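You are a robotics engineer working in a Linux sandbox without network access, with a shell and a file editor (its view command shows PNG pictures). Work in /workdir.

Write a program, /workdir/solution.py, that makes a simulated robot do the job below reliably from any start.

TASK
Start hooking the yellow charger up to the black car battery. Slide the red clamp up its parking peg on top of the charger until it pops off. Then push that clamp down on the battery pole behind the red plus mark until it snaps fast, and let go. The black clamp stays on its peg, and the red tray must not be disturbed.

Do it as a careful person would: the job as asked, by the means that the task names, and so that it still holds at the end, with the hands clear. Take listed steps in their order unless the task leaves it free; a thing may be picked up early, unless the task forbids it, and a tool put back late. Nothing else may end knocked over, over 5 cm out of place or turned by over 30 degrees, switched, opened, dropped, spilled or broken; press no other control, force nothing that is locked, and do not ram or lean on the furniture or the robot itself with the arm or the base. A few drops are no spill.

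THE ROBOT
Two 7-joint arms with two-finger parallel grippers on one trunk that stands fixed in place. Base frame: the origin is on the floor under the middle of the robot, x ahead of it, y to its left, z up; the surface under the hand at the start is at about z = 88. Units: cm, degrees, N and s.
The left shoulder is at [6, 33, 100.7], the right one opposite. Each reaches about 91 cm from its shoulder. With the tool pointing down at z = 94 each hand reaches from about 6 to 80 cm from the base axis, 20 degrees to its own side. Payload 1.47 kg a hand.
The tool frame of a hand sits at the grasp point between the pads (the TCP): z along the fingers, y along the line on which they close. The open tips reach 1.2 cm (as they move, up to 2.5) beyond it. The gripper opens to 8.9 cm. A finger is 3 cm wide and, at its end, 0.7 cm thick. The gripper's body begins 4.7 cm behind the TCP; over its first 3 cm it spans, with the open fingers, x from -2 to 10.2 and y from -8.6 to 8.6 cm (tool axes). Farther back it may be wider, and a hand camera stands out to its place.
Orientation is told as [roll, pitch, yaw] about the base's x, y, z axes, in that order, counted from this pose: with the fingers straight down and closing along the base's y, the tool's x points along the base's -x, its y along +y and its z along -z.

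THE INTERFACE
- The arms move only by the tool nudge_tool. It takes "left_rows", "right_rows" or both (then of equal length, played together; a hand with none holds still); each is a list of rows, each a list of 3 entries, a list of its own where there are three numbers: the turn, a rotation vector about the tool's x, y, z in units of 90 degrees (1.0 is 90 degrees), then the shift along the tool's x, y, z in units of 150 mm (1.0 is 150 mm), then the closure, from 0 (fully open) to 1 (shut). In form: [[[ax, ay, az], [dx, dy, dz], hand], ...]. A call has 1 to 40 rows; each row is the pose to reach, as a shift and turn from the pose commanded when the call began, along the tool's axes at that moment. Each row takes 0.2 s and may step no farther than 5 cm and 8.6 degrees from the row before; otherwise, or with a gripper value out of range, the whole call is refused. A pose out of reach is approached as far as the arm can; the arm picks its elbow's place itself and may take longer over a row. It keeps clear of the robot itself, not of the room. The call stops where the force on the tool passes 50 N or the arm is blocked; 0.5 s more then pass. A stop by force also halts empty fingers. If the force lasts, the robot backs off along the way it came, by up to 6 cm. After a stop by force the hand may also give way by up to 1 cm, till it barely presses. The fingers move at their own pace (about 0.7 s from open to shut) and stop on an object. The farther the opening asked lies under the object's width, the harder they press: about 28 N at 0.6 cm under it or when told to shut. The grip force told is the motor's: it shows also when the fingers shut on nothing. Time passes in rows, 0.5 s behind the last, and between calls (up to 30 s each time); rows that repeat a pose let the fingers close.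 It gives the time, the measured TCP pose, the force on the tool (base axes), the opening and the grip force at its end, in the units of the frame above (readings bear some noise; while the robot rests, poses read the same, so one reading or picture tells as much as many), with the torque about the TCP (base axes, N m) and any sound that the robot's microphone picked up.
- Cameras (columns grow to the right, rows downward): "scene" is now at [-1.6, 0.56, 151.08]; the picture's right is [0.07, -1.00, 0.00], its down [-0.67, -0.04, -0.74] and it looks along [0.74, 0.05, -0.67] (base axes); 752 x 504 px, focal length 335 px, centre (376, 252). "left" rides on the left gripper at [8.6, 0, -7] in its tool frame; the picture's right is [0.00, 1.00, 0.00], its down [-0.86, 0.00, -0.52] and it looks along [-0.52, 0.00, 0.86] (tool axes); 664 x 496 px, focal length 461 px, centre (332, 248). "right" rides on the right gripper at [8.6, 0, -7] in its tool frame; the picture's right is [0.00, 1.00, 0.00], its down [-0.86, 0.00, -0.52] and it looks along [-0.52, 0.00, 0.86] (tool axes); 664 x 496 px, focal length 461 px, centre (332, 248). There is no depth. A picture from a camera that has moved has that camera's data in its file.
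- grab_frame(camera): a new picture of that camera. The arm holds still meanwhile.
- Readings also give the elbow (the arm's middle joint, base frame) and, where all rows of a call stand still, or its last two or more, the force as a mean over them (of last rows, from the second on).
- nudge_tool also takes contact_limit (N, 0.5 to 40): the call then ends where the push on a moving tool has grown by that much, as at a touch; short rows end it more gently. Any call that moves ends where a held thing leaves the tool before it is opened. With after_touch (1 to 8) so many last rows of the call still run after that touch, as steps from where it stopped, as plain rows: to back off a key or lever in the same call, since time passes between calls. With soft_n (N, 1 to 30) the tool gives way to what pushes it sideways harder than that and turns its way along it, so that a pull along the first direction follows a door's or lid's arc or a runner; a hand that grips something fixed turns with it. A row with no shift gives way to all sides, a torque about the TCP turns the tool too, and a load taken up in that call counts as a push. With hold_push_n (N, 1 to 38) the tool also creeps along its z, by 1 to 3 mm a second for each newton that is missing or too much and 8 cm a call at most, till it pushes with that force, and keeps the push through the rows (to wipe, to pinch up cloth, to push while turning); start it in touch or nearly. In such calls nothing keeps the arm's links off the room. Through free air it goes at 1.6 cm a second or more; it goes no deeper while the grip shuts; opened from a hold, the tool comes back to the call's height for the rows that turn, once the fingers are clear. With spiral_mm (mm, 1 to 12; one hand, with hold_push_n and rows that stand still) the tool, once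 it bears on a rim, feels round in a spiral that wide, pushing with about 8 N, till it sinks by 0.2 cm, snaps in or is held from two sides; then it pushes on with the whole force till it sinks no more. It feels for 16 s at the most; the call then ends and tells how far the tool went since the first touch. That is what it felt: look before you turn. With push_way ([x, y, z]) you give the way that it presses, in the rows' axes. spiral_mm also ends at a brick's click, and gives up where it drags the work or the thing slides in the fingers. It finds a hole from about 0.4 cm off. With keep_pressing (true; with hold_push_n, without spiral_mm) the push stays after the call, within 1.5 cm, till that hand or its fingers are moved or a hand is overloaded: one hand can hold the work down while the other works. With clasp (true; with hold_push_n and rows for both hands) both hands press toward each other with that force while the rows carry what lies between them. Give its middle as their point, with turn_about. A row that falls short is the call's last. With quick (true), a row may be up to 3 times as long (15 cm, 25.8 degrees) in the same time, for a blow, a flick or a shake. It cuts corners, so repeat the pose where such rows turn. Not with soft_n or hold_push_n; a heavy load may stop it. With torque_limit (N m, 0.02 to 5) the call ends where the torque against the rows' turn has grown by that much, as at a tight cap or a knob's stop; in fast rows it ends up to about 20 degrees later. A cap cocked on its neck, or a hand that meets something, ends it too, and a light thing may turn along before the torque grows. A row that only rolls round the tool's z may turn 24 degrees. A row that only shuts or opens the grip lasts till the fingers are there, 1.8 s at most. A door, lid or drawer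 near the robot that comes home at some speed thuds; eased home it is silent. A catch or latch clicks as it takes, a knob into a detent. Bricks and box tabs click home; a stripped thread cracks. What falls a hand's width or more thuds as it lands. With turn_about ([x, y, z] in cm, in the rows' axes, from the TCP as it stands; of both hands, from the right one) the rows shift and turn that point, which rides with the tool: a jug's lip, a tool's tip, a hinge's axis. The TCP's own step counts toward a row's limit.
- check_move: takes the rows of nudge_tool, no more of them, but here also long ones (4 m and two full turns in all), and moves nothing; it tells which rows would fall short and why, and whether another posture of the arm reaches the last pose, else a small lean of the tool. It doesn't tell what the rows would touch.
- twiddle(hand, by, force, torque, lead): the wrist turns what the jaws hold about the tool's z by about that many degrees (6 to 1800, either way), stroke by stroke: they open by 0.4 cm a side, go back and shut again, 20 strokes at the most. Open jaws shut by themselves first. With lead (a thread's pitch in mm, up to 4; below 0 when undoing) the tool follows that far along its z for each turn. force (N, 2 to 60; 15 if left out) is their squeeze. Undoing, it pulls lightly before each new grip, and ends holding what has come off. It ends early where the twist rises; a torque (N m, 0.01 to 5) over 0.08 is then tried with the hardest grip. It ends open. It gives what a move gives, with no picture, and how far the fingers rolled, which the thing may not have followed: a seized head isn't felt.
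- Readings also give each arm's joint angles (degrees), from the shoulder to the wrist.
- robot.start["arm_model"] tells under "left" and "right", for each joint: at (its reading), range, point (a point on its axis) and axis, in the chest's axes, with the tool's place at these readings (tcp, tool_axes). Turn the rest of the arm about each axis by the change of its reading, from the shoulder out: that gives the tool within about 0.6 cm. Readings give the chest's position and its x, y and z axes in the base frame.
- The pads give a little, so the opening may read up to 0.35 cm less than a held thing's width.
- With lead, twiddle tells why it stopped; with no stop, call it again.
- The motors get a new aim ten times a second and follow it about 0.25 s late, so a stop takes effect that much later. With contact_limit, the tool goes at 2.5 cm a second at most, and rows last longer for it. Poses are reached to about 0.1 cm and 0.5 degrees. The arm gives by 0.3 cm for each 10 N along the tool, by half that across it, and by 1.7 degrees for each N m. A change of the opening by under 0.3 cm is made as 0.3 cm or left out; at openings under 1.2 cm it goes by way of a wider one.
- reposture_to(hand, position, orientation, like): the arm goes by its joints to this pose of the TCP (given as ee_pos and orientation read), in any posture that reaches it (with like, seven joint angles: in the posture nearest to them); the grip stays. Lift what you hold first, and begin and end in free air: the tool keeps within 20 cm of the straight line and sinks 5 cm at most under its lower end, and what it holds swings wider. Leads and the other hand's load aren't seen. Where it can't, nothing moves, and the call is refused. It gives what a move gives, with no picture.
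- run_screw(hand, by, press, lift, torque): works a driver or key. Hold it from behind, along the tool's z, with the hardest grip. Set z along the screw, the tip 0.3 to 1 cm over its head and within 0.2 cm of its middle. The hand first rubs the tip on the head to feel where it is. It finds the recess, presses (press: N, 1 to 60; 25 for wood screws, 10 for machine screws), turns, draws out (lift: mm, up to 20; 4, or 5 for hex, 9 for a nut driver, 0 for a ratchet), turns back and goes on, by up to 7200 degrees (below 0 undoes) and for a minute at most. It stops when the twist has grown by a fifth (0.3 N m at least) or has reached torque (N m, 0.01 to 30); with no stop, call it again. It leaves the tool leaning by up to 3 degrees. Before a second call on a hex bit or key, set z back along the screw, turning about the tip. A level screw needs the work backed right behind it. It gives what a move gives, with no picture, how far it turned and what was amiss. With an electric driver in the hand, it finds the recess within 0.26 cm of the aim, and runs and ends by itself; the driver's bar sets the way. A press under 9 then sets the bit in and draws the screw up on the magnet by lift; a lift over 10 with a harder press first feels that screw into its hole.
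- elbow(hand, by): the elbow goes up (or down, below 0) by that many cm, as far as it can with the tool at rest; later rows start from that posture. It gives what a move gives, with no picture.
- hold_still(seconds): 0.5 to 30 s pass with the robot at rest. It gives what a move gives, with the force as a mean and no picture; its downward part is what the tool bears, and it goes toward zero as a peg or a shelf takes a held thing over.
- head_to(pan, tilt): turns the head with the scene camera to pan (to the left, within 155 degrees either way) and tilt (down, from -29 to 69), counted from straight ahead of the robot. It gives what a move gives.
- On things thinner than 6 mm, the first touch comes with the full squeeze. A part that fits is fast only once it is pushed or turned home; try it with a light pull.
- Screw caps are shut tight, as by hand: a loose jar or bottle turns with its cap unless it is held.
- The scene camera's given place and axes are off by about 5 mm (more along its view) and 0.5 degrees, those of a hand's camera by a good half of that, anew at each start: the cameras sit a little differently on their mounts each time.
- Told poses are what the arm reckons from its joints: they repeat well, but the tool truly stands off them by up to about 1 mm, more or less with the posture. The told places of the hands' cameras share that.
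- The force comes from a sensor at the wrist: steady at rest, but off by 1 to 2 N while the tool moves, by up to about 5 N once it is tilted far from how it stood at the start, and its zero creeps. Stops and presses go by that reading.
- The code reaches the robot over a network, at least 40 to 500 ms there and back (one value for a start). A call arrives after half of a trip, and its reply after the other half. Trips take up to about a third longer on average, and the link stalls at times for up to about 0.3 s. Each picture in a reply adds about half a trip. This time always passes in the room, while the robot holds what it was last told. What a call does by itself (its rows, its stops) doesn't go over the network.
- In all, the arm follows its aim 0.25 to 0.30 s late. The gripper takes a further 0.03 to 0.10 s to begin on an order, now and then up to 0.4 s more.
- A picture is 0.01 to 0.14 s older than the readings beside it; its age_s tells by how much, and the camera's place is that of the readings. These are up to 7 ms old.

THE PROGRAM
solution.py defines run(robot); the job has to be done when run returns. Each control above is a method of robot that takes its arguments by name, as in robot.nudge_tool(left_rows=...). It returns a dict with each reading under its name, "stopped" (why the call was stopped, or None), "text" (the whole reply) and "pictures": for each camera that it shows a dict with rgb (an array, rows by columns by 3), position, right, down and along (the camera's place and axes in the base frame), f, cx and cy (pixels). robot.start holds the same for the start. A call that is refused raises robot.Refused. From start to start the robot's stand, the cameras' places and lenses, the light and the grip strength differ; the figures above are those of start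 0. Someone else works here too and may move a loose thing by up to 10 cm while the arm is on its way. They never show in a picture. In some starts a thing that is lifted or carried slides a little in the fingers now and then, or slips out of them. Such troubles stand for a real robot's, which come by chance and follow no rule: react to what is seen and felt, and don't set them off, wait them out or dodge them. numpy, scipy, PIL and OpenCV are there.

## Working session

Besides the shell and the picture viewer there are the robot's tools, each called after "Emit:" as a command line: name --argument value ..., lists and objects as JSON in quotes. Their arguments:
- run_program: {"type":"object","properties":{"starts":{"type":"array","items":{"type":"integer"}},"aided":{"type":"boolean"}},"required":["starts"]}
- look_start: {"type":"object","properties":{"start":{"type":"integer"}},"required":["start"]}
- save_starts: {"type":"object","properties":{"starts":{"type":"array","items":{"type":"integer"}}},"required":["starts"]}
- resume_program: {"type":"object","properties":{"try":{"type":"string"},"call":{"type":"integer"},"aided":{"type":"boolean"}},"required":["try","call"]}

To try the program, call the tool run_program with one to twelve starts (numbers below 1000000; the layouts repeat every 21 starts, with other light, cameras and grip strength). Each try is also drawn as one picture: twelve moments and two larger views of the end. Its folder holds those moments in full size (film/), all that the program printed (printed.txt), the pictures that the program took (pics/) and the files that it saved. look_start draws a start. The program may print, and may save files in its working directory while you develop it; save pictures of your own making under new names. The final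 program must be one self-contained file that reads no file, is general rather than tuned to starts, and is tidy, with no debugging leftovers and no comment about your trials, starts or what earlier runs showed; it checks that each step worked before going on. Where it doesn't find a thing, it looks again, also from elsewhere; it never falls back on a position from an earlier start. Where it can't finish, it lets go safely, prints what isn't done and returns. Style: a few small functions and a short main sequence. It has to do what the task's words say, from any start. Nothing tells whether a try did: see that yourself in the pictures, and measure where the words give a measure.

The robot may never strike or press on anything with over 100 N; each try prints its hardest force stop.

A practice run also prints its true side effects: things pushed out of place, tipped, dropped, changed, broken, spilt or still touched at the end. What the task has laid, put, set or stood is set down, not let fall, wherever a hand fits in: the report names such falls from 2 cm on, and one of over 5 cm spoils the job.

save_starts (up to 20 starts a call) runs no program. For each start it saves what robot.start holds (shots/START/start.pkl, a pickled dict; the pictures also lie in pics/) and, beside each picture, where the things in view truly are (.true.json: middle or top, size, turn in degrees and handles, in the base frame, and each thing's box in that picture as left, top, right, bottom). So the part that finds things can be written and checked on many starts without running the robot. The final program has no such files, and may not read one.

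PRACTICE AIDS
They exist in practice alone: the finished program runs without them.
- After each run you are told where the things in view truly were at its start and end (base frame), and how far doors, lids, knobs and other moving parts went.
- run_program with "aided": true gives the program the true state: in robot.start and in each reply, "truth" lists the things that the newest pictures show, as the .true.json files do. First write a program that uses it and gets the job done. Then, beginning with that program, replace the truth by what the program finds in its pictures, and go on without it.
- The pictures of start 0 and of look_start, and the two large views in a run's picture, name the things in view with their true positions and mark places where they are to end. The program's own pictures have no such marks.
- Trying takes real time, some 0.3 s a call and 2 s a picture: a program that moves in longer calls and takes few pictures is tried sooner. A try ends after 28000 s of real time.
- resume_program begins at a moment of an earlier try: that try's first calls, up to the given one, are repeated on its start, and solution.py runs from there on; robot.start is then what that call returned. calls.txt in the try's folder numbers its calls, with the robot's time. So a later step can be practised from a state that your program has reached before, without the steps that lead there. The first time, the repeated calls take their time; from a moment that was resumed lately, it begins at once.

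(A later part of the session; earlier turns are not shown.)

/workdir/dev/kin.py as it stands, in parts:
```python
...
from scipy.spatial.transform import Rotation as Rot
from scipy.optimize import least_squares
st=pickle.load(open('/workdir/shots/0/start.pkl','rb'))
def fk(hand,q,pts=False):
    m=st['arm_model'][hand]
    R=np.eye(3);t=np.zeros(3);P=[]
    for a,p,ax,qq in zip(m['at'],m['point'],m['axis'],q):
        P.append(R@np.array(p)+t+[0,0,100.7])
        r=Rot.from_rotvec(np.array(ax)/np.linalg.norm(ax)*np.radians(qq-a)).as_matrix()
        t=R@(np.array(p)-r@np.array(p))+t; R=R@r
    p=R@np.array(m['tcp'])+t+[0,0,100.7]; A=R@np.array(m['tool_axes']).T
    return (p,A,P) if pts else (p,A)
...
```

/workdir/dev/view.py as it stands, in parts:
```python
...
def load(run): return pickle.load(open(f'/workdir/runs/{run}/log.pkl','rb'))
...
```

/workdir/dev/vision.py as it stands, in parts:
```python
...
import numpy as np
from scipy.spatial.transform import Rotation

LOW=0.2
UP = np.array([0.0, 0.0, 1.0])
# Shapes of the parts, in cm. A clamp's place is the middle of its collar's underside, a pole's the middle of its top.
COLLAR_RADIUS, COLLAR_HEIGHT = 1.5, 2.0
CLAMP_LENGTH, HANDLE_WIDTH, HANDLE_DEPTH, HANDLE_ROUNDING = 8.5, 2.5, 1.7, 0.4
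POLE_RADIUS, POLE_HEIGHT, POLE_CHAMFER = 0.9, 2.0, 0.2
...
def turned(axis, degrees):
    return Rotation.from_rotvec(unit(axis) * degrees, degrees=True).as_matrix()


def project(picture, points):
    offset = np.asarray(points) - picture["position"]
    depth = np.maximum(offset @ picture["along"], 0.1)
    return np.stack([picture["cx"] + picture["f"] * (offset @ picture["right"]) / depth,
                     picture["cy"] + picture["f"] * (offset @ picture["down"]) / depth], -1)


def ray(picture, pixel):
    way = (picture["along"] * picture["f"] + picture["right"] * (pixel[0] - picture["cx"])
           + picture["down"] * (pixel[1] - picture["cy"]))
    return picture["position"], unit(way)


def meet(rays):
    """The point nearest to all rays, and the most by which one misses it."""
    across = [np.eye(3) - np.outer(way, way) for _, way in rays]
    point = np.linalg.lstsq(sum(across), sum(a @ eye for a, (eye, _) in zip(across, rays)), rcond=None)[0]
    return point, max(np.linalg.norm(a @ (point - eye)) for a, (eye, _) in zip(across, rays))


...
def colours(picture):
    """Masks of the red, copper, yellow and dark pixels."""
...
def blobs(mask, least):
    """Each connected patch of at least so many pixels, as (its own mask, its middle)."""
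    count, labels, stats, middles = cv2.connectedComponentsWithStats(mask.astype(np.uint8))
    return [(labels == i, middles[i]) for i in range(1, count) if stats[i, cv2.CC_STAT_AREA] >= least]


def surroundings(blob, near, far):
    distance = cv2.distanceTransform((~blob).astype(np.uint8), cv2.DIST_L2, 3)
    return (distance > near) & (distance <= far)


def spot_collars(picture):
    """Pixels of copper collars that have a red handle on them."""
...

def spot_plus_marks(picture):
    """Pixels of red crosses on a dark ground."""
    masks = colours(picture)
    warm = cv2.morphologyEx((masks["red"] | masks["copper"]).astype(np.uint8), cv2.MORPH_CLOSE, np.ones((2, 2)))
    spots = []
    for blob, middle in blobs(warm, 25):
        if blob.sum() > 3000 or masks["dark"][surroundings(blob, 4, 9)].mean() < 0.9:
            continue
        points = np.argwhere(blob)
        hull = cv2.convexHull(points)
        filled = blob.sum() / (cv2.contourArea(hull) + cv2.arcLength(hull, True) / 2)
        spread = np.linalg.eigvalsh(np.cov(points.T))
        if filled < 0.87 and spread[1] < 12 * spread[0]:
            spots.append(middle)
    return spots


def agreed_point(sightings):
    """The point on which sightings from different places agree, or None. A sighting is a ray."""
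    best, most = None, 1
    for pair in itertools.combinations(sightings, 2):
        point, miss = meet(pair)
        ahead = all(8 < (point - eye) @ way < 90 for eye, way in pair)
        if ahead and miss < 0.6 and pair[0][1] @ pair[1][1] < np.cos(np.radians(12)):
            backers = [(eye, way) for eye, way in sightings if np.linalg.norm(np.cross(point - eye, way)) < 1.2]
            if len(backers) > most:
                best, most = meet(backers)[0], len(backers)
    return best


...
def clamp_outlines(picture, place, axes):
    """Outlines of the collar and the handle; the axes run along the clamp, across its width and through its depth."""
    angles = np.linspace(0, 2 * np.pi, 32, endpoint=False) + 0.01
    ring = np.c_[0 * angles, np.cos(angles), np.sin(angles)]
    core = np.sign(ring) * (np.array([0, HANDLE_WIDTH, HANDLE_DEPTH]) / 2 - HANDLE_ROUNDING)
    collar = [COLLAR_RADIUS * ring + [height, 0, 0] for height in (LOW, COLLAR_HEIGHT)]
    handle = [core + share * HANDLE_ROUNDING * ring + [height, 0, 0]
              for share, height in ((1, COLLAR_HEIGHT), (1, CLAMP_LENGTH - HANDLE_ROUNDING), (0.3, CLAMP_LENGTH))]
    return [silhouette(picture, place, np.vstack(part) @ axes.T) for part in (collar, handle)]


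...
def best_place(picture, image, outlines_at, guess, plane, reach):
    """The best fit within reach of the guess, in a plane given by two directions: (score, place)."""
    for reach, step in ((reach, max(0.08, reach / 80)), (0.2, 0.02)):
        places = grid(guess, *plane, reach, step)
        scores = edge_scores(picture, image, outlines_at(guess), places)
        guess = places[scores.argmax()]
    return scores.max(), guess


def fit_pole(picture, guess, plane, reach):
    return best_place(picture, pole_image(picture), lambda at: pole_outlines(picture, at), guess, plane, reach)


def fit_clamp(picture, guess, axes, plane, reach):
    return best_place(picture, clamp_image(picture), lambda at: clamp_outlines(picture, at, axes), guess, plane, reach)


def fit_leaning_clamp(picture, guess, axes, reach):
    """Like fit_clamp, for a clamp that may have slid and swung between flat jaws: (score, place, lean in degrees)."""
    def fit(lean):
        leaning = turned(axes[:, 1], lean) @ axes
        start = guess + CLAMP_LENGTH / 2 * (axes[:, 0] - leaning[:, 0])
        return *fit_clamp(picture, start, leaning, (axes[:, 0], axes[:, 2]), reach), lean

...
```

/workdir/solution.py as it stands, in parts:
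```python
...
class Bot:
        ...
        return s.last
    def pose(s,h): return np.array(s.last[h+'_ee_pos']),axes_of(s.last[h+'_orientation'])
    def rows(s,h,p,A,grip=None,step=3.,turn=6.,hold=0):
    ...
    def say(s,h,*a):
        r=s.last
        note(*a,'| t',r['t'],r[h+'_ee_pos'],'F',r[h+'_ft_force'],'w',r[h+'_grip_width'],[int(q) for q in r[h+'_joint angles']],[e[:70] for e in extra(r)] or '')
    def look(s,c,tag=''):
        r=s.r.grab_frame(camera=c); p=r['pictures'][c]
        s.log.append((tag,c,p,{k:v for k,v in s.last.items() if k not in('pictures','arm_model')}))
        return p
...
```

```bash
cd /workdir; python3 - <<'E'
s=open('dev/vision.py').read()
a=s.index('def spot_plus_marks'); b=s.index('def agreed_point')
s=s[:a]+'''def spot_plus_marks(picture):
    """Pixels of red crosses on a dark ground; a cross fills less of its ellipse than a round button does."""
    masks = colours(picture)
    redness = picture["rgb"][..., 0] - picture["rgb"][..., 1:].mean(2)
    spots = []
    for blob, middle in blobs(masks["red"] | masks["copper"], 25):
        if blob.sum() > 2000 or masks["dark"][surroundings(blob, 4, 9)].mean() < 0.9:
            continue
        points = np.argwhere(surroundings(blob, -1, 2) & (redness > 0.55 * redness[blob].max()))
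        narrow, wide = np.linalg.eigvalsh(np.cov(points.T, bias=True))
        if wide < 8 * narrow and len(points) < 0.92 * 4 * np.pi * np.sqrt(narrow * wide):
            spots.append(middle)
    return spots


'''+s[b:]
s=s.replace("LOW=0.2\n","").replace("(LOW, COLLAR_HEIGHT)","(COLLAR_BEVEL, COLLAR_HEIGHT)")
s=s.replace("COLLAR_RADIUS, COLLAR_HEIGHT = 1.5, 2.0","COLLAR_RADIUS, COLLAR_HEIGHT, COLLAR_BEVEL = 1.44, 2.0, 0.2").replace("8.5, 2.5, 1.7, 0.4","8.3, 2.58, 1.7, 0.4")
s=s.replace("from scipy.spatial","from scipy.optimize import least_squares\nfrom scipy.spatial")
s=s.replace("for reach, step in ((reach, max(0.08, reach / 80)), (0.2, 0.02)):","for reach, step in ((reach, 0.1), (0.2, 0.02)):")
open('dev/vision.py','w').write(s)
E
cat > dev/main.py <<'E'


# ---------------------------------------------------------------- the arms

FINGERS_DOWN = np.diag([-1.0, 1.0, -1.0])
LEVEL_POSTURE = np.array([20.0, 20, 0, 110, 0, -30, 0])  # elbow up, hand ahead, camera on top
OPEN, AJAR, SHUT = 0.0, 0.42, 1.0
GRIP_HEIGHT = 4.2  # of the jaws above the clamp's underside
GRIP_PITCH = 10  # the fingers point down by this much, which keeps the gripper's body off the housings
POLE_YAW = -25  # heading of the left hand at the battery


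class Unfinished(Exception):
    """The job cannot be taken any further."""


def heading(yaw, pitch=0):
    """Tool axes with the camera on top and the fingers ahead, turned left by yaw and down by pitch."""
    level = np.array([[0.0, 0, 1], [0, -1, 0], [1, 0, 0]])
    return turned(UP, yaw) @ turned(np.array([0.0, 1, 0]), pitch) @ level


class Hand:
    """One arm, with its latest readings."""

    def __init__(self, robot, side):
        self.robot, self.side, self.closure = robot, side, OPEN
        self.read(robot.start)

    def read(self, reply):
        self.place = np.array(reply[self.side + "_ee_pos"])
        angles = reply[self.side + "_orientation"]
        self.axes = Rotation.from_euler("xyz", angles, degrees=True).as_matrix() @ FINGERS_DOWN
        self.force = np.array(reply[self.side + "_ft_force"])
        self.width = reply[self.side + "_grip_width"]
        self.stopped = reply["stopped"]
        self.heard = " ".join(line for line in reply["text"].splitlines() if line.startswith("heard"))

    def look(self):
        return self.robot.grab_frame(camera=self.side)["pictures"][self.side]

    def shift(self, way, turn=(0, 0, 0), step=2.0, rest=1, **options):
        """Goes straight on from the commanded pose, by way (base axes) and turn (degrees about the tool's axes)."""
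        way, turn = self.axes.T @ way, np.array(turn)
        count = int(np.clip(np.ceil(max(np.linalg.norm(way) / step, np.linalg.norm(turn) / 5)), 1, 40 - rest))
        shares = np.minimum(1, np.arange(1, count + rest + 1) / count)
        rows = [[(share * turn / 90).tolist(), (share * way / 15).tolist(), self.closure] for share in shares]
        self.read(self.robot.nudge_tool(**{self.side + "_rows": rows}, **options))

    def go(self, place, axes=None, **options):
        turn = np.zeros(3) if axes is None else Rotation.from_matrix(self.axes.T @ axes).as_rotvec(degrees=True)
        self.shift(place - self.place, turn, **options)

    def jaws(self, closure):
        self.closure = closure
        self.shift(np.zeros(3), rest=4)

    def solve(self, place, axes, like):
        """Joint angles near the given ones that reach the pose, or None."""
        model = self.robot.start["arm_model"][self.side]
        chest, chest_axes = np.array(self.robot.start["chest position"]), np.array(self.robot.start["chest axes"]).T

        def misfit(angles):
            tool, tool_axes = np.array(model["tcp"]), np.array(model["tool_axes"]).T
            for angle, at, point, axis in reversed(list(zip(angles, model["at"], model["point"], model["axis"]))):
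                swing = turned(np.array(axis), angle - at)
                tool, tool_axes = swing @ (tool - point) + point, swing @ tool_axes
            twist = Rotation.from_matrix(chest_axes @ tool_axes @ axes.T).as_rotvec()
            return np.r_[chest + chest_axes @ tool - place, 20 * twist, 0.002 * (angles - like)]

        result = least_squares(misfit, like, bounds=np.array(model["range"]).T + [[2], [-2]])
        return result.x if np.abs(result.fun[:6]).max() < 0.2 else None

    def reposture(self, place, axes, like=LEVEL_POSTURE):
        """Swings through free air to the pose, in a posture near the given one; tells whether it got there."""
        angles = self.solve(np.array(place), axes, like)
        if angles is None:
            return False
        with warnings.catch_warnings(action="ignore"):  # a level hand has many equally good sets of angles
            orientation = Rotation.from_matrix(axes @ FINGERS_DOWN).as_euler("xyz", degrees=True)
        try:
            self.read(self.robot.reposture_to(hand=self.side, position=[float(c) for c in place],
                                              orientation=orientation.tolist(), like=angles.tolist()))
        except self.robot.Refused:
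            return False
        return np.linalg.norm(self.place - place) < 1


# ---------------------------------------------------------------- looking

def survey(left, right):
    """Rough places of the red clamp's collar and of the plus mark, from as many lookouts as it takes."""
    lookouts = [(right, (50, -26, 124), 15), (left, (54, 22, 124), -12), (left, (54, -3, 122), -32),
                (left, (54, 4, 122), 0), (right, (52, -36, 122), 25), (left, (54, 34, 128), -10),
                (right, (52, -40, 124), -10), (left, (48, 14, 130), -30), (left, (52, 24, 130), 20)]
    collars, marks = [], []
    for hand, place, yaw in lookouts:
        if hand.reposture(place, heading(yaw)):
            picture = hand.look()
            collars += [ray(picture, spot) for spot in spot_collars(picture)]
            marks += [ray(picture, spot) for spot in spot_plus_marks(picture)]
        collar, mark = agreed_point(collars), agreed_point(marks)
        if collar is not None and mark is not None:
            return collar, mark
    raise Unfinished("the red clamp or the plus mark was not found")


def measure(hand, guess, yaw, fit, least):
    """Triangulates an upright part from close up; fit(picture, guess) gives its score and place in one picture."""
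    up, side, ahead = heading(yaw).T
    pictures = []
    for back, aside, height in ((12, -5, 8), (9, 4, 7), (8, -2, 9), (14, 2, 10), (10, 0, 6)):
        hand.go(guess - back * ahead + aside * side + height * up, heading(yaw, GRIP_PITCH))
        picture = hand.look()
        if fit(picture, guess)[0] > least:
            pictures.append(picture)
        if len(pictures) >= 2:
            place = guess
            for _ in range(3):
                place, miss = meet([ray(p, project(p, fit(p, place)[1])) for p in pictures])
            if miss < 0.15:
                return place
    return None


def measure_pole(left, mark):
    """The top of the pole behind the plus mark."""
    _, side, ahead = heading(0).T
    guess = mark + 4 * ahead + POLE_HEIGHT * UP
    pole = measure(left, guess, POLE_YAW, lambda picture, at: fit_pole(picture, at, (side, ahead), 5), 0.4)
    if pole is None:
        raise Unfinished("no pole was found behind the plus mark")
    return pole


def measure_parked_clamp(left, collar):
    axes = heading(0)
    guess = collar - COLLAR_HEIGHT / 2 * UP
    clamp = measure(left, guess, 0, lambda picture, at: fit_clamp(picture, at, axes, axes.T[:2], 2.5), 0.25)
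    if clamp is None:
        raise Unfinished("the red clamp was not found on its peg")
    return clamp


def watch_pole(right, pole):
    """Sets the right camera square to the left hand's jaws; returns by how much it sees things displaced there."""
    up, _, ahead = heading(POLE_YAW).T
    for swing, back, height in ((90, 20, 7), (80, 21, 9), (100, 22, 11)):
        axes = heading(POLE_YAW + swing)
        right.go(pole - back * axes[:, 2] + height * up, axes)
        score, seen = fit_pole(right.look(), pole, (up, ahead), 2)
        if score > 0.4:
            return seen - pole
    raise Unfinished("the plus pole could not be seen from the side")


# ---------------------------------------------------------------- the steps

def holds_clamp(hand):
    return hand.closure == SHUT and 0.5 * HANDLE_DEPTH < hand.width < 2.4 * COLLAR_RADIUS


def pull_off_peg(left, collar):
    """Grips the handle and slides it up until it pops; returns how far to the right the left camera sees things."""
    _, side, ahead = heading(0).T
    for _ in range(3):
        clamp = measure_parked_clamp(left, collar)
        grip = clamp + GRIP_HEIGHT * UP + 0.3 * ahead
        left.closure = AJAR
        left.go(grip - 7 * ahead, heading(0, GRIP_PITCH))
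        left.go(grip, step=0.7, contact_limit=8)
        if not left.stopped:
            left.jaws(SHUT)
        if holds_clamp(left):
            squint = (clamp - left.place) @ side  # shut jaws centre the hand on the handle
            left.shift(5 * UP, step=0.25)
            if "pop" in left.heard:
                return squint
        left.jaws(AJAR)
        left.shift(-9 * ahead)
        left.jaws(OPEN)
    raise Unfinished("the red clamp did not come off its peg")


def carry_to_pole(left, pole):
    """Draws the clamp back past the black one, and carries it high so that the lead trails ahead of the knuckles."""
    _, _, ahead = heading(0).T
    for place, yaw in ((left.place - 9 * ahead + 3 * UP, -5), (pole + (GRIP_HEIGHT + 12) * UP, POLE_YAW),
                       (pole + (GRIP_HEIGHT + 4) * UP, POLE_YAW)):
        if holds_clamp(left):
            left.go(place, heading(yaw, GRIP_PITCH))
    return holds_clamp(left)


def straighten(left, right, pole, displaced):
    """Turns the hand until the clamp hangs upright over the pole; returns the way from the jaws to its underside."""
    axes = heading(POLE_YAW)
    hang = -GRIP_HEIGHT * UP
    for _ in range(4):
        if not holds_clamp(left):
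            break
        score, seen, lean = fit_leaning_clamp(right.look(), left.place + hang + displaced, axes, 3)
        debug("lean", score, (seen - displaced - left.place) @ axes, lean)
        if score < 0.15:
            left.shift(2 * UP)
            continue
        hang = seen - displaced - left.place
        if abs(lean) <= 2:
            return hang
        upright = turned(axes[:, 1], -lean)
        hang = upright @ hang
        left.go(pole + 4 * UP - hang, upright @ left.axes)
    return None


def press_home(left, free):
    """Pushes down harder and harder until the clamp snaps, then takes the load off; free is the unloaded force."""
    snapped = "snap" in left.heard
    for _ in range(10):
        if snapped or left.force[2] - free > 39:
            break
        left.shift(-0.5 * UP, step=0.2)
        snapped = "snap" in left.heard
        if left.stopped:
            break
    for _ in range(6):
        if left.force[2] - free > 4:
            left.shift((left.force[2] - free - 1) / 14 * UP, step=0.4)
    return snapped


def push_on_pole(left, right, pole, displaced):
    """Sets the clamp on the pole and pushes it home, trying close around the measured spot if it won't take."""
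    _, side, ahead = heading(POLE_YAW).T
    for aside, beyond in ((0, 0), (0.3, 0), (-0.3, 0), (0, 0.3), (0, -0.3), (0, 0), (0.55, 0), (-0.55, 0)):
        hang = straighten(left, right, pole, displaced)
        if hang is None:
            return False
        seat = pole + aside * side + beyond * ahead - hang
        left.go(seat + 2 * UP, step=1)
        left.go(seat + 1 * UP, step=0.3)
        free = left.force[2]
        left.go(seat - 1.2 * UP, step=0.15, contact_limit=4)
        debug("touch", (left.place - seat) @ heading(POLE_YAW))
        if left.stopped and press_home(left, free):
            return True
        left.shift(4 * UP, step=1)
    return False


def let_go(left):
    """Opens, backs off the handle and leaves the lead's loop by its open side, so that no knuckle hooks it."""
    up, side, ahead = heading(POLE_YAW).T
    left.jaws(AJAR)
    left.shift(-5 * ahead, step=1)
    left.shift(-2 * ahead - 9 * side + 4 * up, step=1)
    for _ in range(3):
        start = left.place
        left.shift(-12 * ahead + 3 * up, step=0.5, contact_limit=4)
        if not left.stopped:
            return
        left.go(start - 4 * side + 3 * up, step=1)


def stands_on_pole(right, pole, displaced):
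    axes = heading(POLE_YAW)
    score, seen = fit_clamp(right.look(), pole + displaced, axes, axes.T[::2], 2)
    debug("stands", score, (seen - displaced - pole) @ axes)
    return score > 0.2 and np.linalg.norm(seen - displaced - pole) < 0.7


def hook_up(left, right):
    collar, mark = survey(left, right)
    pole = measure_pole(left, mark)
    displaced = watch_pole(right, pole)
    if not left.reposture(collar + [-15, 0, 10], heading(0, GRIP_PITCH)):
        raise Unfinished("the red clamp is out of reach")
    squint = pull_off_peg(left, collar)
    correction = -squint * heading(POLE_YAW)[:, 1]
    pole = pole + correction
    debug("collar", collar, "mark", mark, "pole", pole, "squint", squint, "displaced", displaced)
    if not (carry_to_pole(left, pole) and push_on_pole(left, right, pole, displaced)):
        raise Unfinished("the red clamp did not snap on the plus pole")
    let_go(left)
    if not stands_on_pole(right, pole, displaced):
        raise Unfinished("the red clamp did not stay on the plus pole")
    right.shift(-8 * right.axes[:, 2] + 8 * UP)


def run(robot):
    left, right = Hand(robot, "left"), Hand(robot, "right")
    try:
        hook_up(left, right)
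        print("The red clamp is fast on the plus pole.")
    except (Unfinished, robot.Refused) as trouble:
        print("Not done:", trouble)
E
cat > dev/wrap.py <<'E'


# ---- development wrapper
import pickle as _pk, sys as _sys
np.set_printoptions(precision=2, suppress=True)
def debug(*a):
    print(*[round(float(x), 2) if isinstance(x, (float, np.floating)) else x for x in a])
    _note('#', *a)
def _note(*a):
    with open('log.txt', 'a') as f: print(*a, file=f)
class _Spy:
    def __init__(s, r): s._r = r; s.start = r.start; s.Refused = r.Refused; s.log = []; s.last = r.start; s.n = 0
    def __getattr__(s, name):
        def call(**k):
            fr = _sys._getframe(1)
            while fr.f_code.co_name in ('look', 'shift', 'go', 'jaws', 'reposture', '<listcomp>', '<lambda>'): fr = fr.f_back
            tag = fr.f_code.co_name
            try: r = getattr(s._r, name)(**k)
            except s.Refused as e: _note('REFUSED', tag, name, e); raise
            s.n += 1
            if name == 'grab_frame':
                s.log.append((tag, k['camera'], r['pictures'][k['camera']], {a: b for a, b in s.last.items() if a not in ('pictures', 'arm_model')}))
            else:
                s.last = r; h = k.get('hand') or ('left' if 'left_rows' in k else 'right')
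                ex = [l[:75] for l in r['text'].split('\n') if not l.startswith(('left_', 'right_', 'chest', 'head ', 't:', 'left joints', 'right joints', 'stops so'))]
                _note(s.n, tag[:12], h[0], r['t'], r[h + '_ee_pos'], 'F', r[h + '_ft_force'], 'w', r[h + '_grip_width'], [int(q) for q in r[h + '_joint angles']], ex or '')
            return r
        return call
_run = run
def run(robot):
    s = _Spy(robot)
    try: _run(s)
    finally: _pk.dump(s.log, open('log.pkl', 'wb'))
E
cat > dev/build.sh <<'E'
cd /workdir; cat dev/vision.py dev/main.py dev/wrap.py $1 | sed 's/^import itertools$/import itertools\nimport warnings/' > solution.py; python3 -c "import solution"
E
sh dev/build.sh; python3 - <<'E'
import pickle,numpy as np,time
import solution as S
class R: start=pickle.load(open('/workdir/shots/1/start.pkl','rb'))
l,r=S.Hand(R,'left'),S.Hand(R,'right')
for h,p,y in [(r, (50, -26, 124), 15), (l, (54, 22, 124), -12), (l, (54, -3, 122), -32),(l, (54, 4, 122), 0), (r, (52, -36, 122), 25), (l, (54, 34, 128), -10),(r, (52, -40, 124), -10), (l, (48, 14, 130), -30), (l, (52, 24, 130), 20),(l,(64.6,12,120),0)]:
    t=time.time(); print(p,y,h.solve(np.array(p),S.heading(y),S.LEVEL_POSTURE),round(time.time()-t,2))
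E
```

```text
(50, -26, 124) 15 [ 20.97 -37.96 -15.47 157.32 -12.62 -29.93   1.48] 0.1
(54, 22, 124) -12 [ 14.14 -25.92   0.68 150.25   4.91 -34.41  -3.75] 0.03
(54, -3, 122) -32 [ 30.54  -2.01  12.14 131.02  16.71 -40.19 -12.48] 0.01
(54, 4, 122) 0 [ 40.62   7.72  16.84 114.53  69.58 -63.83 -53.94] 0.04
(52, -36, 122) 25 [ -4.43 -12.62 -28.61 136.2  -74.22 -60.61  49.  ] 0.03
(54, 34, 128) -10 [ 28.6  -36.   -31.   146.1  -18.06 -22.98  -1.05] 0.08
(52, -40, 124) -10 [ -2.73 -32.04  -0.52 154.36  12.6  -32.99 -10.9 ] 0.04
(48, 14, 130) -30 [ 37.82 -37.75 -14.4  147.18 -10.51 -20.06   1.12] 0.06
(52, 24, 130) 20 [ 31.6  -10.49  10.8  118.02  82.72 -63.06 -70.06] 0.04
(64.6, 12, 120) 0 [ 33.79  10.66   3.75 116.31  51.57 -50.96 -39.31] 0.02
```

Emit:
run_program --starts '[6,7,8,10,11,12]'

```text
start 6: the program ran to its end; ended at 90 s after 44 calls; force stops 0; side effects: none; picture: runs/007_start6/film.png
truly, at the start (base frame, cm): plus clamp peg middle [79.6, 12.0, 108.0], turned -90.0 degrees; battery plus pole middle [68.6, -21.0, 106.5], turned -90.0 degrees; minus clamp middle [79.6, 4.0, 113.3], turned -90.0 degrees; parts tray middle [42.6, 32.0, 89.5], turned -86.0 degrees
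truly, at the end (base frame, cm): plus clamp peg middle [79.6, 12.0, 108.0], turned -90.0 degrees; battery plus pole middle [68.6, -21.0, 106.5], turned -90.0 degrees; minus clamp middle [79.6, 4.0, 113.3], turned -90.0 degrees; parts tray middle [42.6, 32.0, 89.5], turned -86.0 degrees; plus lead middle [67.8, -18.6, 109.3]; plus clamp middle [68.6, -21.0, 111.8], turned -115.0 degrees; minus lead middle [82.1, -8.1, 112.9]; load test key middle [67.7, 6.0, 94.2], slid to -0.0 (shut 0.0, open 0.4); charger mode switch middle [68.0, 24.0, 97.5], turned to 0.0 degrees (shut 0.0, open 120.0); spray can middle [80.3, -33.4, 157.7], turned -90.0 degrees
truly, parts that move: charger mode switch turns from 0 (shut) to 120 (open) degrees: 0 at the start, 0 to 0 on the way, 0 at the end; load test key slides from 0 (shut) to 4 (open) mm: -0 at the start, -0 to -0 on the way, -0 at the end; ignition key slides from 0 (shut) to 4 (open) mm: -0 at the start, -0 to -0 on the way, -0 at the end; chamber air valve turns from 0 (shut) to 90 (open) degrees: -0 at the start, -0 to -0 on the way, -0 at the end
collar [ 80.43  12.39 109.27] mark [ 65.49 -24.06 105.11] pole [ 69.21 -21.16 107.09] squint -0.26 displaced [-0.42  0.19  0.24]
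lean 0.27 [-4.36  0.   -0.03] 0.75
touch [0.36 0.06 0.  ]
stands 0.41 [ 0.54 -0.   -0.02]
The red clamp is fast on the plus pole.

start 7: the program ran to its end; ended at 78 s after 47 calls; force stops 0; side effects: none; picture: runs/007_start7/film.png
truly, at the start (base frame, cm): battery plus pole middle [73.6, -16.0, 106.5], turned -90.0 degrees; minus clamp middle [84.6, 9.0, 113.3], turned -90.0 degrees; parts tray middle [47.6, 37.0, 89.5], turned -86.0 degrees
truly, at the end (base frame, cm): plus clamp peg middle [84.6, 17.0, 108.0], turned -90.0 degrees; battery plus pole middle [73.6, -16.0, 106.5], turned -90.0 degrees; minus clamp middle [84.6, 9.0, 113.3], turned -90.0 degrees; parts tray middle [47.6, 37.0, 89.5], turned -86.0 degrees; plus clamp middle [86.4, 19.5, 111.2], turned -90.0 degrees; plus lead middle [81.3, 3.7, 112.4]; charger mode switch middle [73.0, 29.0, 97.5], turned to 0.0 degrees (shut 0.0, open 120.0); load test key middle [72.7, 11.0, 94.2], slid to -0.0 (shut 0.0, open 0.4); minus lead middle [87.1, -3.1, 112.9]
truly, parts that move: charger mode switch turns from 0 (shut) to 120 (open) degrees: 0 at the start, 0 to 0 on the way, 0 at the end; load test key slides from 0 (shut) to 4 (open) mm: -0 at the start, -0 to -0 on the way, -0 at the end; ignition key slides from 0 (shut) to 4 (open) mm: -0 at the start, -0 to -0 on the way, -0 at the end
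Not done: the red clamp was not found on its peg

start 8: the program ran to its end; ended at 90 s after 42 calls; force stops 0; side effects: none; picture: runs/007_start8/film.png
truly, at the start (base frame, cm): battery plus pole middle [68.6, -16.0, 106.5], turned -90.0 degrees; minus clamp middle [79.6, 9.0, 113.3], turned -90.0 degrees; parts tray middle [42.6, 37.0, 89.5], turned -86.0 degrees
truly, at the end (base frame, cm): plus clamp peg middle [79.6, 17.0, 108.0], turned -90.0 degrees; battery plus pole middle [68.6, -16.0, 106.5], turned -90.0 degrees; minus clamp middle [79.6, 9.0, 113.3], turned -90.0 degrees; parts tray middle [42.6, 37.0, 89.5], turned -86.0 degrees; plus lead middle [67.7, -13.5, 109.5]; plus clamp middle [68.6, -16.0, 111.8], turned -115.0 degrees; minus lead middle [82.1, -3.1, 112.9]; charger mode switch middle [68.0, 29.0, 97.5], turned to 0.0 degrees (shut 0.0, open 120.0); spray can middle [80.9, -37.3, 157.7], turned -86.0 degrees; spray can middle [80.9, -45.6, 157.7], turned -93.0 degrees; spray can middle [80.3, -28.4, 157.7], turned -90.0 degrees
truly, parts that move: charger mode switch turns from 0 (shut) to 120 (open) degrees: 0 at the start, 0 to 0 on the way, 0 at the end; load test key slides from 0 (shut) to 4 (open) mm: -0 at the start, -0 to -0 on the way, -0 at the end; ignition key slides from 0 (shut) to 4 (open) mm: -0 at the start, -0 to -0 on the way, -0 at the end
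collar [ 80.22  17.05 109.41] mark [ 64.75 -18.99 105.72] pole [ 68.55 -15.98 107.84] squint 0.02 displaced [ 0.04 -0.02 -0.26]
lean 0.34 [-4.4   0.   -0.28] 0.0
touch [0.44 0.04 0.02]
stands 0.39 [0.18 0.   0.02]
The red clamp is fast on the plus pole.

start 10: the program ran to its end; ended at 90 s after 43 calls; force stops 0; side effects: none; picture: runs/007_start10/film.png
truly, at the start (base frame, cm): plus clamp peg middle [84.6, 17.0, 108.0], turned -90.0 degrees; battery plus pole middle [73.6, -16.0, 106.5], turned -90.0 degrees; minus clamp middle [84.6, 9.0, 113.3], turned -90.0 degrees; parts tray middle [47.6, 37.0, 89.5], turned -86.0 degrees
truly, at the end (base frame, cm): plus clamp peg middle [84.6, 17.0, 108.0], turned -90.0 degrees; battery plus pole middle [73.6, -16.0, 106.5], turned -90.0 degrees; minus clamp middle [84.6, 9.0, 113.3], turned -90.0 degrees; parts tray middle [47.6, 37.0, 89.5], turned -86.0 degrees; plus lead middle [72.5, -13.3, 109.4]; plus clamp middle [73.6, -16.0, 111.8], turned -114.0 degrees; minus lead middle [87.1, -3.1, 112.9]; charger mode switch middle [73.0, 29.0, 97.5], turned to 0.0 degrees (shut 0.0, open 120.0)
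truly, parts that move: charger mode switch turns from 0 (shut) to 120 (open) degrees: 0 at the start, 0 to 0 on the way, 0 at the end; load test key slides from 0 (shut) to 4 (open) mm: -0 at the start, -0 to -0 on the way, -0 at the end; ignition key slides from 0 (shut) to 4 (open) mm: -0 at the start, -0 to -0 on the way, -0 at the end
collar [ 84.77  17.08 109.8 ] mark [ 69.83 -18.96 105.77] pole [ 74.04 -16.29 107.26] squint -0.12 displaced [-0.47  0.22  0.26]
lean 0.28 [-4.36  0.   -0.23] -0.75
touch [ 0.13 -0.   -0.02]
stands 0.4 [ 0.34 -0.    0.06]
The red clamp is fast on the plus pole.

start 11: the program ran to its end; ended at 92 s after 43 calls; force stops 0; side effects: none; picture: runs/007_start11/film.png
truly, at the start (base frame, cm): plus clamp peg middle [79.6, 17.0, 108.0], turned -90.0 degrees; battery plus pole middle [68.6, -16.0, 106.5], turned -90.0 degrees; minus clamp middle [79.6, 9.0, 113.3], turned -90.0 degrees; parts tray middle [42.6, 37.0, 89.5], turned -86.0 degrees
truly, at the end (base frame, cm): plus clamp peg middle [79.6, 17.0, 108.0], turned -90.0 degrees; battery plus pole middle [68.6, -16.0, 106.5], turned -90.0 degrees; minus clamp middle [79.6, 9.0, 113.3], turned -90.0 degrees; parts tray middle [42.6, 37.0, 89.5], turned -86.0 degrees; plus lead middle [67.8, -13.5, 109.5]; plus clamp middle [68.6, -16.0, 111.8], turned -115.0 degrees; minus lead middle [82.1, -3.1, 112.9]; load test key middle [67.7, 11.0, 94.2], slid to -0.0 (shut 0.0, open 0.4); charger mode switch middle [68.0, 29.0, 97.5], turned to 0.0 degrees (shut 0.0, open 120.0)
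truly, parts that move: charger mode switch turns from 0 (shut) to 120 (open) degrees: 0 at the start, 0 to 0 on the way, 0 at the end; load test key slides from 0 (shut) to 4 (open) mm: -0 at the start, -0 to -0 on the way, -0 at the end; ignition key slides from 0 (shut) to 4 (open) mm: -0 at the start, -0 to -0 on the way, -0 at the end
collar [ 79.6   17.18 109.53] mark [ 64.77 -18.91 105.67] pole [ 68.83 -16.13 107.24] squint -0.13 displaced [-0.36  0.17  0.24]
lean 0.35 [-4.62 -0.   -0.18] 0.0
touch [ 0.13 -0.01 -0.06]
stands 0.41 [ 0.4  -0.   -0.04]
The red clamp is fast on the plus pole.

start 12: the program ran to its end; ended at 81 s after 45 calls; force stops 0; side effects: none; picture: runs/007_start12/film.png
truly, at the start (base frame, cm): plus clamp peg middle [84.6, 17.0, 108.0], turned -90.0 degrees; battery plus pole middle [73.6, -16.0, 106.5], turned -90.0 degrees; minus clamp middle [84.6, 9.0, 113.3], turned -90.0 degrees; parts tray middle [47.6, 37.0, 89.5], turned -86.0 degrees
truly, at the end (base frame, cm): plus clamp peg middle [84.6, 17.0, 108.0], turned -90.0 degrees; battery plus pole middle [73.6, -16.0, 106.5], turned -90.0 degrees; minus clamp middle [84.6, 9.0, 113.3], turned -90.0 degrees; parts tray middle [47.6, 37.0, 89.5], turned -86.0 degrees; plus lead middle [82.1, 4.6, 112.4]; plus clamp middle [88.3, 21.0, 111.3], turned -94.0 degrees; charger mode switch middle [73.0, 29.0, 97.5], turned to 0.0 degrees (shut 0.0, open 120.0); load test key middle [72.7, 11.0, 94.2], slid to -0.0 (shut 0.0, open 0.4); minus lead middle [87.1, -3.1, 112.9]
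truly, parts that move: charger mode switch turns from 0 (shut) to 120 (open) degrees: 0 at the start, 0 to 0 on the way, 0 at the end; load test key slides from 0 (shut) to 4 (open) mm: -0 at the start, -0 to -0 on the way, -0 at the end; ignition key slides from 0 (shut) to 4 (open) mm: -0 at the start, -0 to -0 on the way, -0 at the end
Not done: the red clamp was not found on its peg
```

```bash
cd /workdir; cat dev/main.py; cat dev/wrap.py; cat dev/build.sh
```

```text
# ---------------------------------------------------------------- the arms

FINGERS_DOWN = np.diag([-1.0, 1.0, -1.0])
LEVEL_POSTURE = np.array([20.0, 20, 0, 110, 0, -30, 0])  # elbow up, hand ahead, camera on top
OPEN, AJAR, SHUT = 0.0, 0.42, 1.0
GRIP_HEIGHT = 4.2  # of the jaws above the clamp's underside
GRIP_PITCH = 10  # the fingers point down by this much, which keeps the gripper's body off the housings
POLE_YAW = -25  # heading of the left hand at the battery


class Unfinished(Exception):
    """The job cannot be taken any further."""


def heading(yaw, pitch=0):
    """Tool axes with the camera on top and the fingers ahead, turned left by yaw and down by pitch."""
    level = np.array([[0.0, 0, 1], [0, -1, 0], [1, 0, 0]])
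    return turned(UP, yaw) @ turned(np.array([0.0, 1, 0]), pitch) @ level


class Hand:
    """One arm, with its latest readings."""

    def __init__(self, robot, side):
        self.robot, self.side, self.closure = robot, side, OPEN
        self.read(robot.start)

    def read(self, reply):
        self.place = np.array(reply[self.side + "_ee_pos"])
        angles = reply[self.side + "_orientation"]
        self.axes = Rotation.from_euler("xyz", angles, degrees=True).as_matrix() @ FINGERS_DOWN
        self.force = np.array(reply[self.side + "_ft_force"])
        self.width = reply[self.side + "_grip_width"]
        self.stopped = reply["stopped"]
        self.heard = " ".join(line for line in reply["text"].splitlines() if line.startswith("heard"))

    def look(self):
        return self.robot.grab_frame(camera=self.side)["pictures"][self.side]

    def shift(self, way, turn=(0, 0, 0), step=2.0, rest=1, **options):
        """Goes straight on from the commanded pose, by way (base axes) and turn (degrees about the tool's axes)."""
        way, turn = self.axes.T @ way, np.array(turn)
        count = int(np.clip(np.ceil(max(np.linalg.norm(way) / step, np.linalg.norm(turn) / 5)), 1, 40 - rest))
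        shares = np.minimum(1, np.arange(1, count + rest + 1) / count)
        rows = [[(share * turn / 90).tolist(), (share * way / 15).tolist(), self.closure] for share in shares]
        self.read(self.robot.nudge_tool(**{self.side + "_rows": rows}, **options))

    def go(self, place, axes=None, **options):
        turn = np.zeros(3) if axes is None else Rotation.from_matrix(self.axes.T @ axes).as_rotvec(degrees=True)
        self.shift(place - self.place, turn, **options)

    def jaws(self, closure):
        self.closure = closure
        self.shift(np.zeros(3), rest=4)

    def solve(self, place, axes, like):
        """Joint angles near the given ones that reach the pose, or None."""
        model = self.robot.start["arm_model"][self.side]
        chest, chest_axes = np.array(self.robot.start["chest position"]), np.array(self.robot.start["chest axes"]).T

        def misfit(angles):
            tool, tool_axes = np.array(model["tcp"]), np.array(model["tool_axes"]).T
            for angle, at, point, axis in reversed(list(zip(angles, model["at"], model["point"], model["axis"]))):
                swing = turned(np.array(axis), angle - at)
                tool, tool_axes = swing @ (tool - point) + point, swing @ tool_axes
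            twist = Rotation.from_matrix(chest_axes @ tool_axes @ axes.T).as_rotvec()
            return np.r_[chest + chest_axes @ tool - place, 20 * twist, 0.002 * (angles - like)]

        result = least_squares(misfit, like, bounds=np.array(model["range"]).T + [[2], [-2]])
        return result.x if np.abs(result.fun[:6]).max() < 0.2 else None

    def reposture(self, place, axes, like=LEVEL_POSTURE):
        """Swings through free air to the pose, in a posture near the given one; tells whether it got there."""
        angles = self.solve(np.array(place), axes, like)
        if angles is None:
            return False
        with warnings.catch_warnings(action="ignore"):  # a level hand has many equally good sets of angles
            orientation = Rotation.from_matrix(axes @ FINGERS_DOWN).as_euler("xyz", degrees=True)
        try:
            self.read(self.robot.reposture_to(hand=self.side, position=[float(c) for c in place],
                                              orientation=orientation.tolist(), like=angles.tolist()))
        except self.robot.Refused:
            return False
        return np.linalg.norm(self.place - place) < 1


# ---------------------------------------------------------------- looking

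def survey(left, right):
    """Rough places of the red clamp's collar and of the plus mark, from as many lookouts as it takes."""
    lookouts = [(right, (50, -26, 124), 15), (left, (54, 22, 124), -12), (left, (54, -3, 122), -32),
                (left, (54, 4, 122), 0), (right, (52, -36, 122), 25), (left, (54, 34, 128), -10),
                (right, (52, -40, 124), -10), (left, (48, 14, 130), -30), (left, (52, 24, 130), 20)]
    collars, marks = [], []
    for hand, place, yaw in lookouts:
        if hand.reposture(place, heading(yaw)):
            picture = hand.look()
            collars += [ray(picture, spot) for spot in spot_collars(picture)]
            marks += [ray(picture, spot) for spot in spot_plus_marks(picture)]
        collar, mark = agreed_point(collars), agreed_point(marks)
        if collar is not None and mark is not None:
            return collar, mark
    raise Unfinished("the red clamp or the plus mark was not found")


def measure(hand, guess, yaw, fit, least):
    """Triangulates an upright part from close up; fit(picture, guess) gives its score and place in one picture."""
    up, side, ahead = heading(yaw).T
    pictures = []
    for back, aside, height in ((12, -5, 8), (9, 4, 7), (8, -2, 9), (14, 2, 10), (10, 0, 6)):
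        hand.go(guess - back * ahead + aside * side + height * up, heading(yaw, GRIP_PITCH))
        picture = hand.look()
        if fit(picture, guess)[0] > least:
            pictures.append(picture)
        if len(pictures) >= 2:
            place = guess
            for _ in range(3):
                place, miss = meet([ray(p, project(p, fit(p, place)[1])) for p in pictures])
            if miss < 0.15:
                return place
    return None


def measure_pole(left, mark):
    """The top of the pole behind the plus mark."""
    _, side, ahead = heading(0).T
    guess = mark + 4 * ahead + POLE_HEIGHT * UP
    pole = measure(left, guess, POLE_YAW, lambda picture, at: fit_pole(picture, at, (side, ahead), 5), 0.4)
    if pole is None:
        raise Unfinished("no pole was found behind the plus mark")
    return pole


def measure_parked_clamp(left, collar):
    axes = heading(0)
    guess = collar - COLLAR_HEIGHT / 2 * UP
    clamp = measure(left, guess, 0, lambda picture, at: fit_clamp(picture, at, axes, axes.T[:2], 2.5), 0.25)
    if clamp is None:
        raise Unfinished("the red clamp was not found on its peg")
    return clamp


def watch_pole(right, pole):
    """Sets the right camera square to the left hand's jaws; returns by how much it sees things displaced there."""
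    up, _, ahead = heading(POLE_YAW).T
    for swing, back, height in ((90, 20, 7), (80, 21, 9), (100, 22, 11)):
        axes = heading(POLE_YAW + swing)
        right.go(pole - back * axes[:, 2] + height * up, axes)
        score, seen = fit_pole(right.look(), pole, (up, ahead), 2)
        if score > 0.4:
            return seen - pole
    raise Unfinished("the plus pole could not be seen from the side")


# ---------------------------------------------------------------- the steps

def holds_clamp(hand):
    return hand.closure == SHUT and 0.5 * HANDLE_DEPTH < hand.width < 2.4 * COLLAR_RADIUS


def pull_off_peg(left, collar):
    """Grips the handle and slides it up until it pops; returns how far to the right the left camera sees things."""
    _, side, ahead = heading(0).T
    for _ in range(3):
        clamp = measure_parked_clamp(left, collar)
        grip = clamp + GRIP_HEIGHT * UP + 0.3 * ahead
        left.closure = AJAR
        left.go(grip - 7 * ahead, heading(0, GRIP_PITCH))
        left.go(grip, step=0.7, contact_limit=8)
        if not left.stopped:
            left.jaws(SHUT)
        if holds_clamp(left):
            squint = (clamp - left.place) @ side  # shut jaws centre the hand on the handle
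            left.shift(5 * UP, step=0.25)
            if "pop" in left.heard:
                return squint
        left.jaws(AJAR)
        left.shift(-9 * ahead)
        left.jaws(OPEN)
    raise Unfinished("the red clamp did not come off its peg")


def carry_to_pole(left, pole):
    """Draws the clamp back past the black one, and carries it high so that the lead trails ahead of the knuckles."""
    _, _, ahead = heading(0).T
    for place, yaw in ((left.place - 9 * ahead + 3 * UP, -5), (pole + (GRIP_HEIGHT + 12) * UP, POLE_YAW),
                       (pole + (GRIP_HEIGHT + 4) * UP, POLE_YAW)):
        if holds_clamp(left):
            left.go(place, heading(yaw, GRIP_PITCH))
    return holds_clamp(left)


def straighten(left, right, pole, displaced):
    """Turns the hand until the clamp hangs upright over the pole; returns the way from the jaws to its underside."""
    axes = heading(POLE_YAW)
    hang = -GRIP_HEIGHT * UP
    for _ in range(4):
        if not holds_clamp(left):
            break
        score, seen, lean = fit_leaning_clamp(right.look(), left.place + hang + displaced, axes, 3)
        debug("lean", score, (seen - displaced - left.place) @ axes, lean)
        if score < 0.15:
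            left.shift(2 * UP)
            continue
        hang = seen - displaced - left.place
        if abs(lean) <= 2:
            return hang
        upright = turned(axes[:, 1], -lean)
        hang = upright @ hang
        left.go(pole + 4 * UP - hang, upright @ left.axes)
    return None


def press_home(left, free):
    """Pushes down harder and harder until the clamp snaps, then takes the load off; free is the unloaded force."""
    snapped = "snap" in left.heard
    for _ in range(10):
        if snapped or left.force[2] - free > 39:
            break
        left.shift(-0.5 * UP, step=0.2)
        snapped = "snap" in left.heard
        if left.stopped:
            break
    for _ in range(6):
        if left.force[2] - free > 4:
            left.shift((left.force[2] - free - 1) / 14 * UP, step=0.4)
    return snapped


def push_on_pole(left, right, pole, displaced):
    """Sets the clamp on the pole and pushes it home, trying close around the measured spot if it won't take."""
    _, side, ahead = heading(POLE_YAW).T
    for aside, beyond in ((0, 0), (0.3, 0), (-0.3, 0), (0, 0.3), (0, -0.3), (0, 0), (0.55, 0), (-0.55, 0)):
        hang = straighten(left, right, pole, displaced)
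        if hang is None:
            return False
        seat = pole + aside * side + beyond * ahead - hang
        left.go(seat + 2 * UP, step=1)
        left.go(seat + 1 * UP, step=0.3)
        free = left.force[2]
        left.go(seat - 1.2 * UP, step=0.15, contact_limit=4)
        debug("touch", (left.place - seat) @ heading(POLE_YAW))
        if left.stopped and press_home(left, free):
            return True
        left.shift(4 * UP, step=1)
    return False


def let_go(left):
    """Opens, backs off the handle and leaves the lead's loop by its open side, so that no knuckle hooks it."""
    up, side, ahead = heading(POLE_YAW).T
    left.jaws(AJAR)
    left.shift(-5 * ahead, step=1)
    left.shift(-2 * ahead - 9 * side + 4 * up, step=1)
    for _ in range(3):
        start = left.place
        left.shift(-12 * ahead + 3 * up, step=0.5, contact_limit=4)
        if not left.stopped:
            return
        left.go(start - 4 * side + 3 * up, step=1)


def stands_on_pole(right, pole, displaced):
    axes = heading(POLE_YAW)
    score, seen = fit_clamp(right.look(), pole + displaced, axes, axes.T[::2], 2)
    debug("stands", score, (seen - displaced - pole) @ axes)
    return score > 0.2 and np.linalg.norm(seen - displaced - pole) < 0.7


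def hook_up(left, right):
    collar, mark = survey(left, right)
    pole = measure_pole(left, mark)
    displaced = watch_pole(right, pole)
    if not left.reposture(collar + [-15, 0, 10], heading(0, GRIP_PITCH)):
        raise Unfinished("the red clamp is out of reach")
    squint = pull_off_peg(left, collar)
    correction = -squint * heading(POLE_YAW)[:, 1]
    pole = pole + correction
    debug("collar", collar, "mark", mark, "pole", pole, "squint", squint, "displaced", displaced)
    if not (carry_to_pole(left, pole) and push_on_pole(left, right, pole, displaced)):
        raise Unfinished("the red clamp did not snap on the plus pole")
    let_go(left)
    if not stands_on_pole(right, pole, displaced):
        raise Unfinished("the red clamp did not stay on the plus pole")
    right.shift(-8 * right.axes[:, 2] + 8 * UP)


def run(robot):
    left, right = Hand(robot, "left"), Hand(robot, "right")
    try:
        hook_up(left, right)
        print("The red clamp is fast on the plus pole.")
    except (Unfinished, robot.Refused) as trouble:
        print("Not done:", trouble)


# ---- development wrapper
import pickle as _pk, sys as _sys
np.set_printoptions(precision=2, suppress=True)
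def debug(*a):
    print(*[round(float(x), 2) if isinstance(x, (float, np.floating)) else x for x in a])
    _note('#', *a)
def _note(*a):
    with open('log.txt', 'a') as f: print(*a, file=f)
class _Spy:
    def __init__(s, r): s._r = r; s.start = r.start; s.Refused = r.Refused; s.log = []; s.last = r.start; s.n = 0
    def __getattr__(s, name):
        def call(**k):
            fr = _sys._getframe(1)
            while fr.f_code.co_name in ('look', 'shift', 'go', 'jaws', 'reposture', '<listcomp>', '<lambda>'): fr = fr.f_back
            tag = fr.f_code.co_name
            try: r = getattr(s._r, name)(**k)
            except s.Refused as e: _note('REFUSED', tag, name, e); raise
            s.n += 1
            if name == 'grab_frame':
                s.log.append((tag, k['camera'], r['pictures'][k['camera']], {a: b for a, b in s.last.items() if a not in ('pictures', 'arm_model')}))
            else:
                s.last = r; h = k.get('hand') or ('left' if 'left_rows' in k else 'right')
                ex = [l[:75] for l in r['text'].split('\n') if not l.startswith(('left_', 'right_', 'chest', 'head ', 't:', 'left joints', 'right joints', 'stops so'))]
                _note(s.n, tag[:12], h[0], r['t'], r[h + '_ee_pos'], 'F', r[h + '_ft_force'], 'w', r[h + '_grip_width'], [int(q) for q in r[h + '_joint angles']], ex or '')
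            return r
        return call
_run = run
def run(robot):
    s = _Spy(robot)
    try: _run(s)
    finally: _pk.dump(s.log, open('log.pkl', 'wb'))
cd /workdir; cat dev/vision.py dev/main.py dev/wrap.py $1 | sed 's/^import itertools$/import itertools\nimport warnings/' > solution.py; python3 -c "import solution"
```

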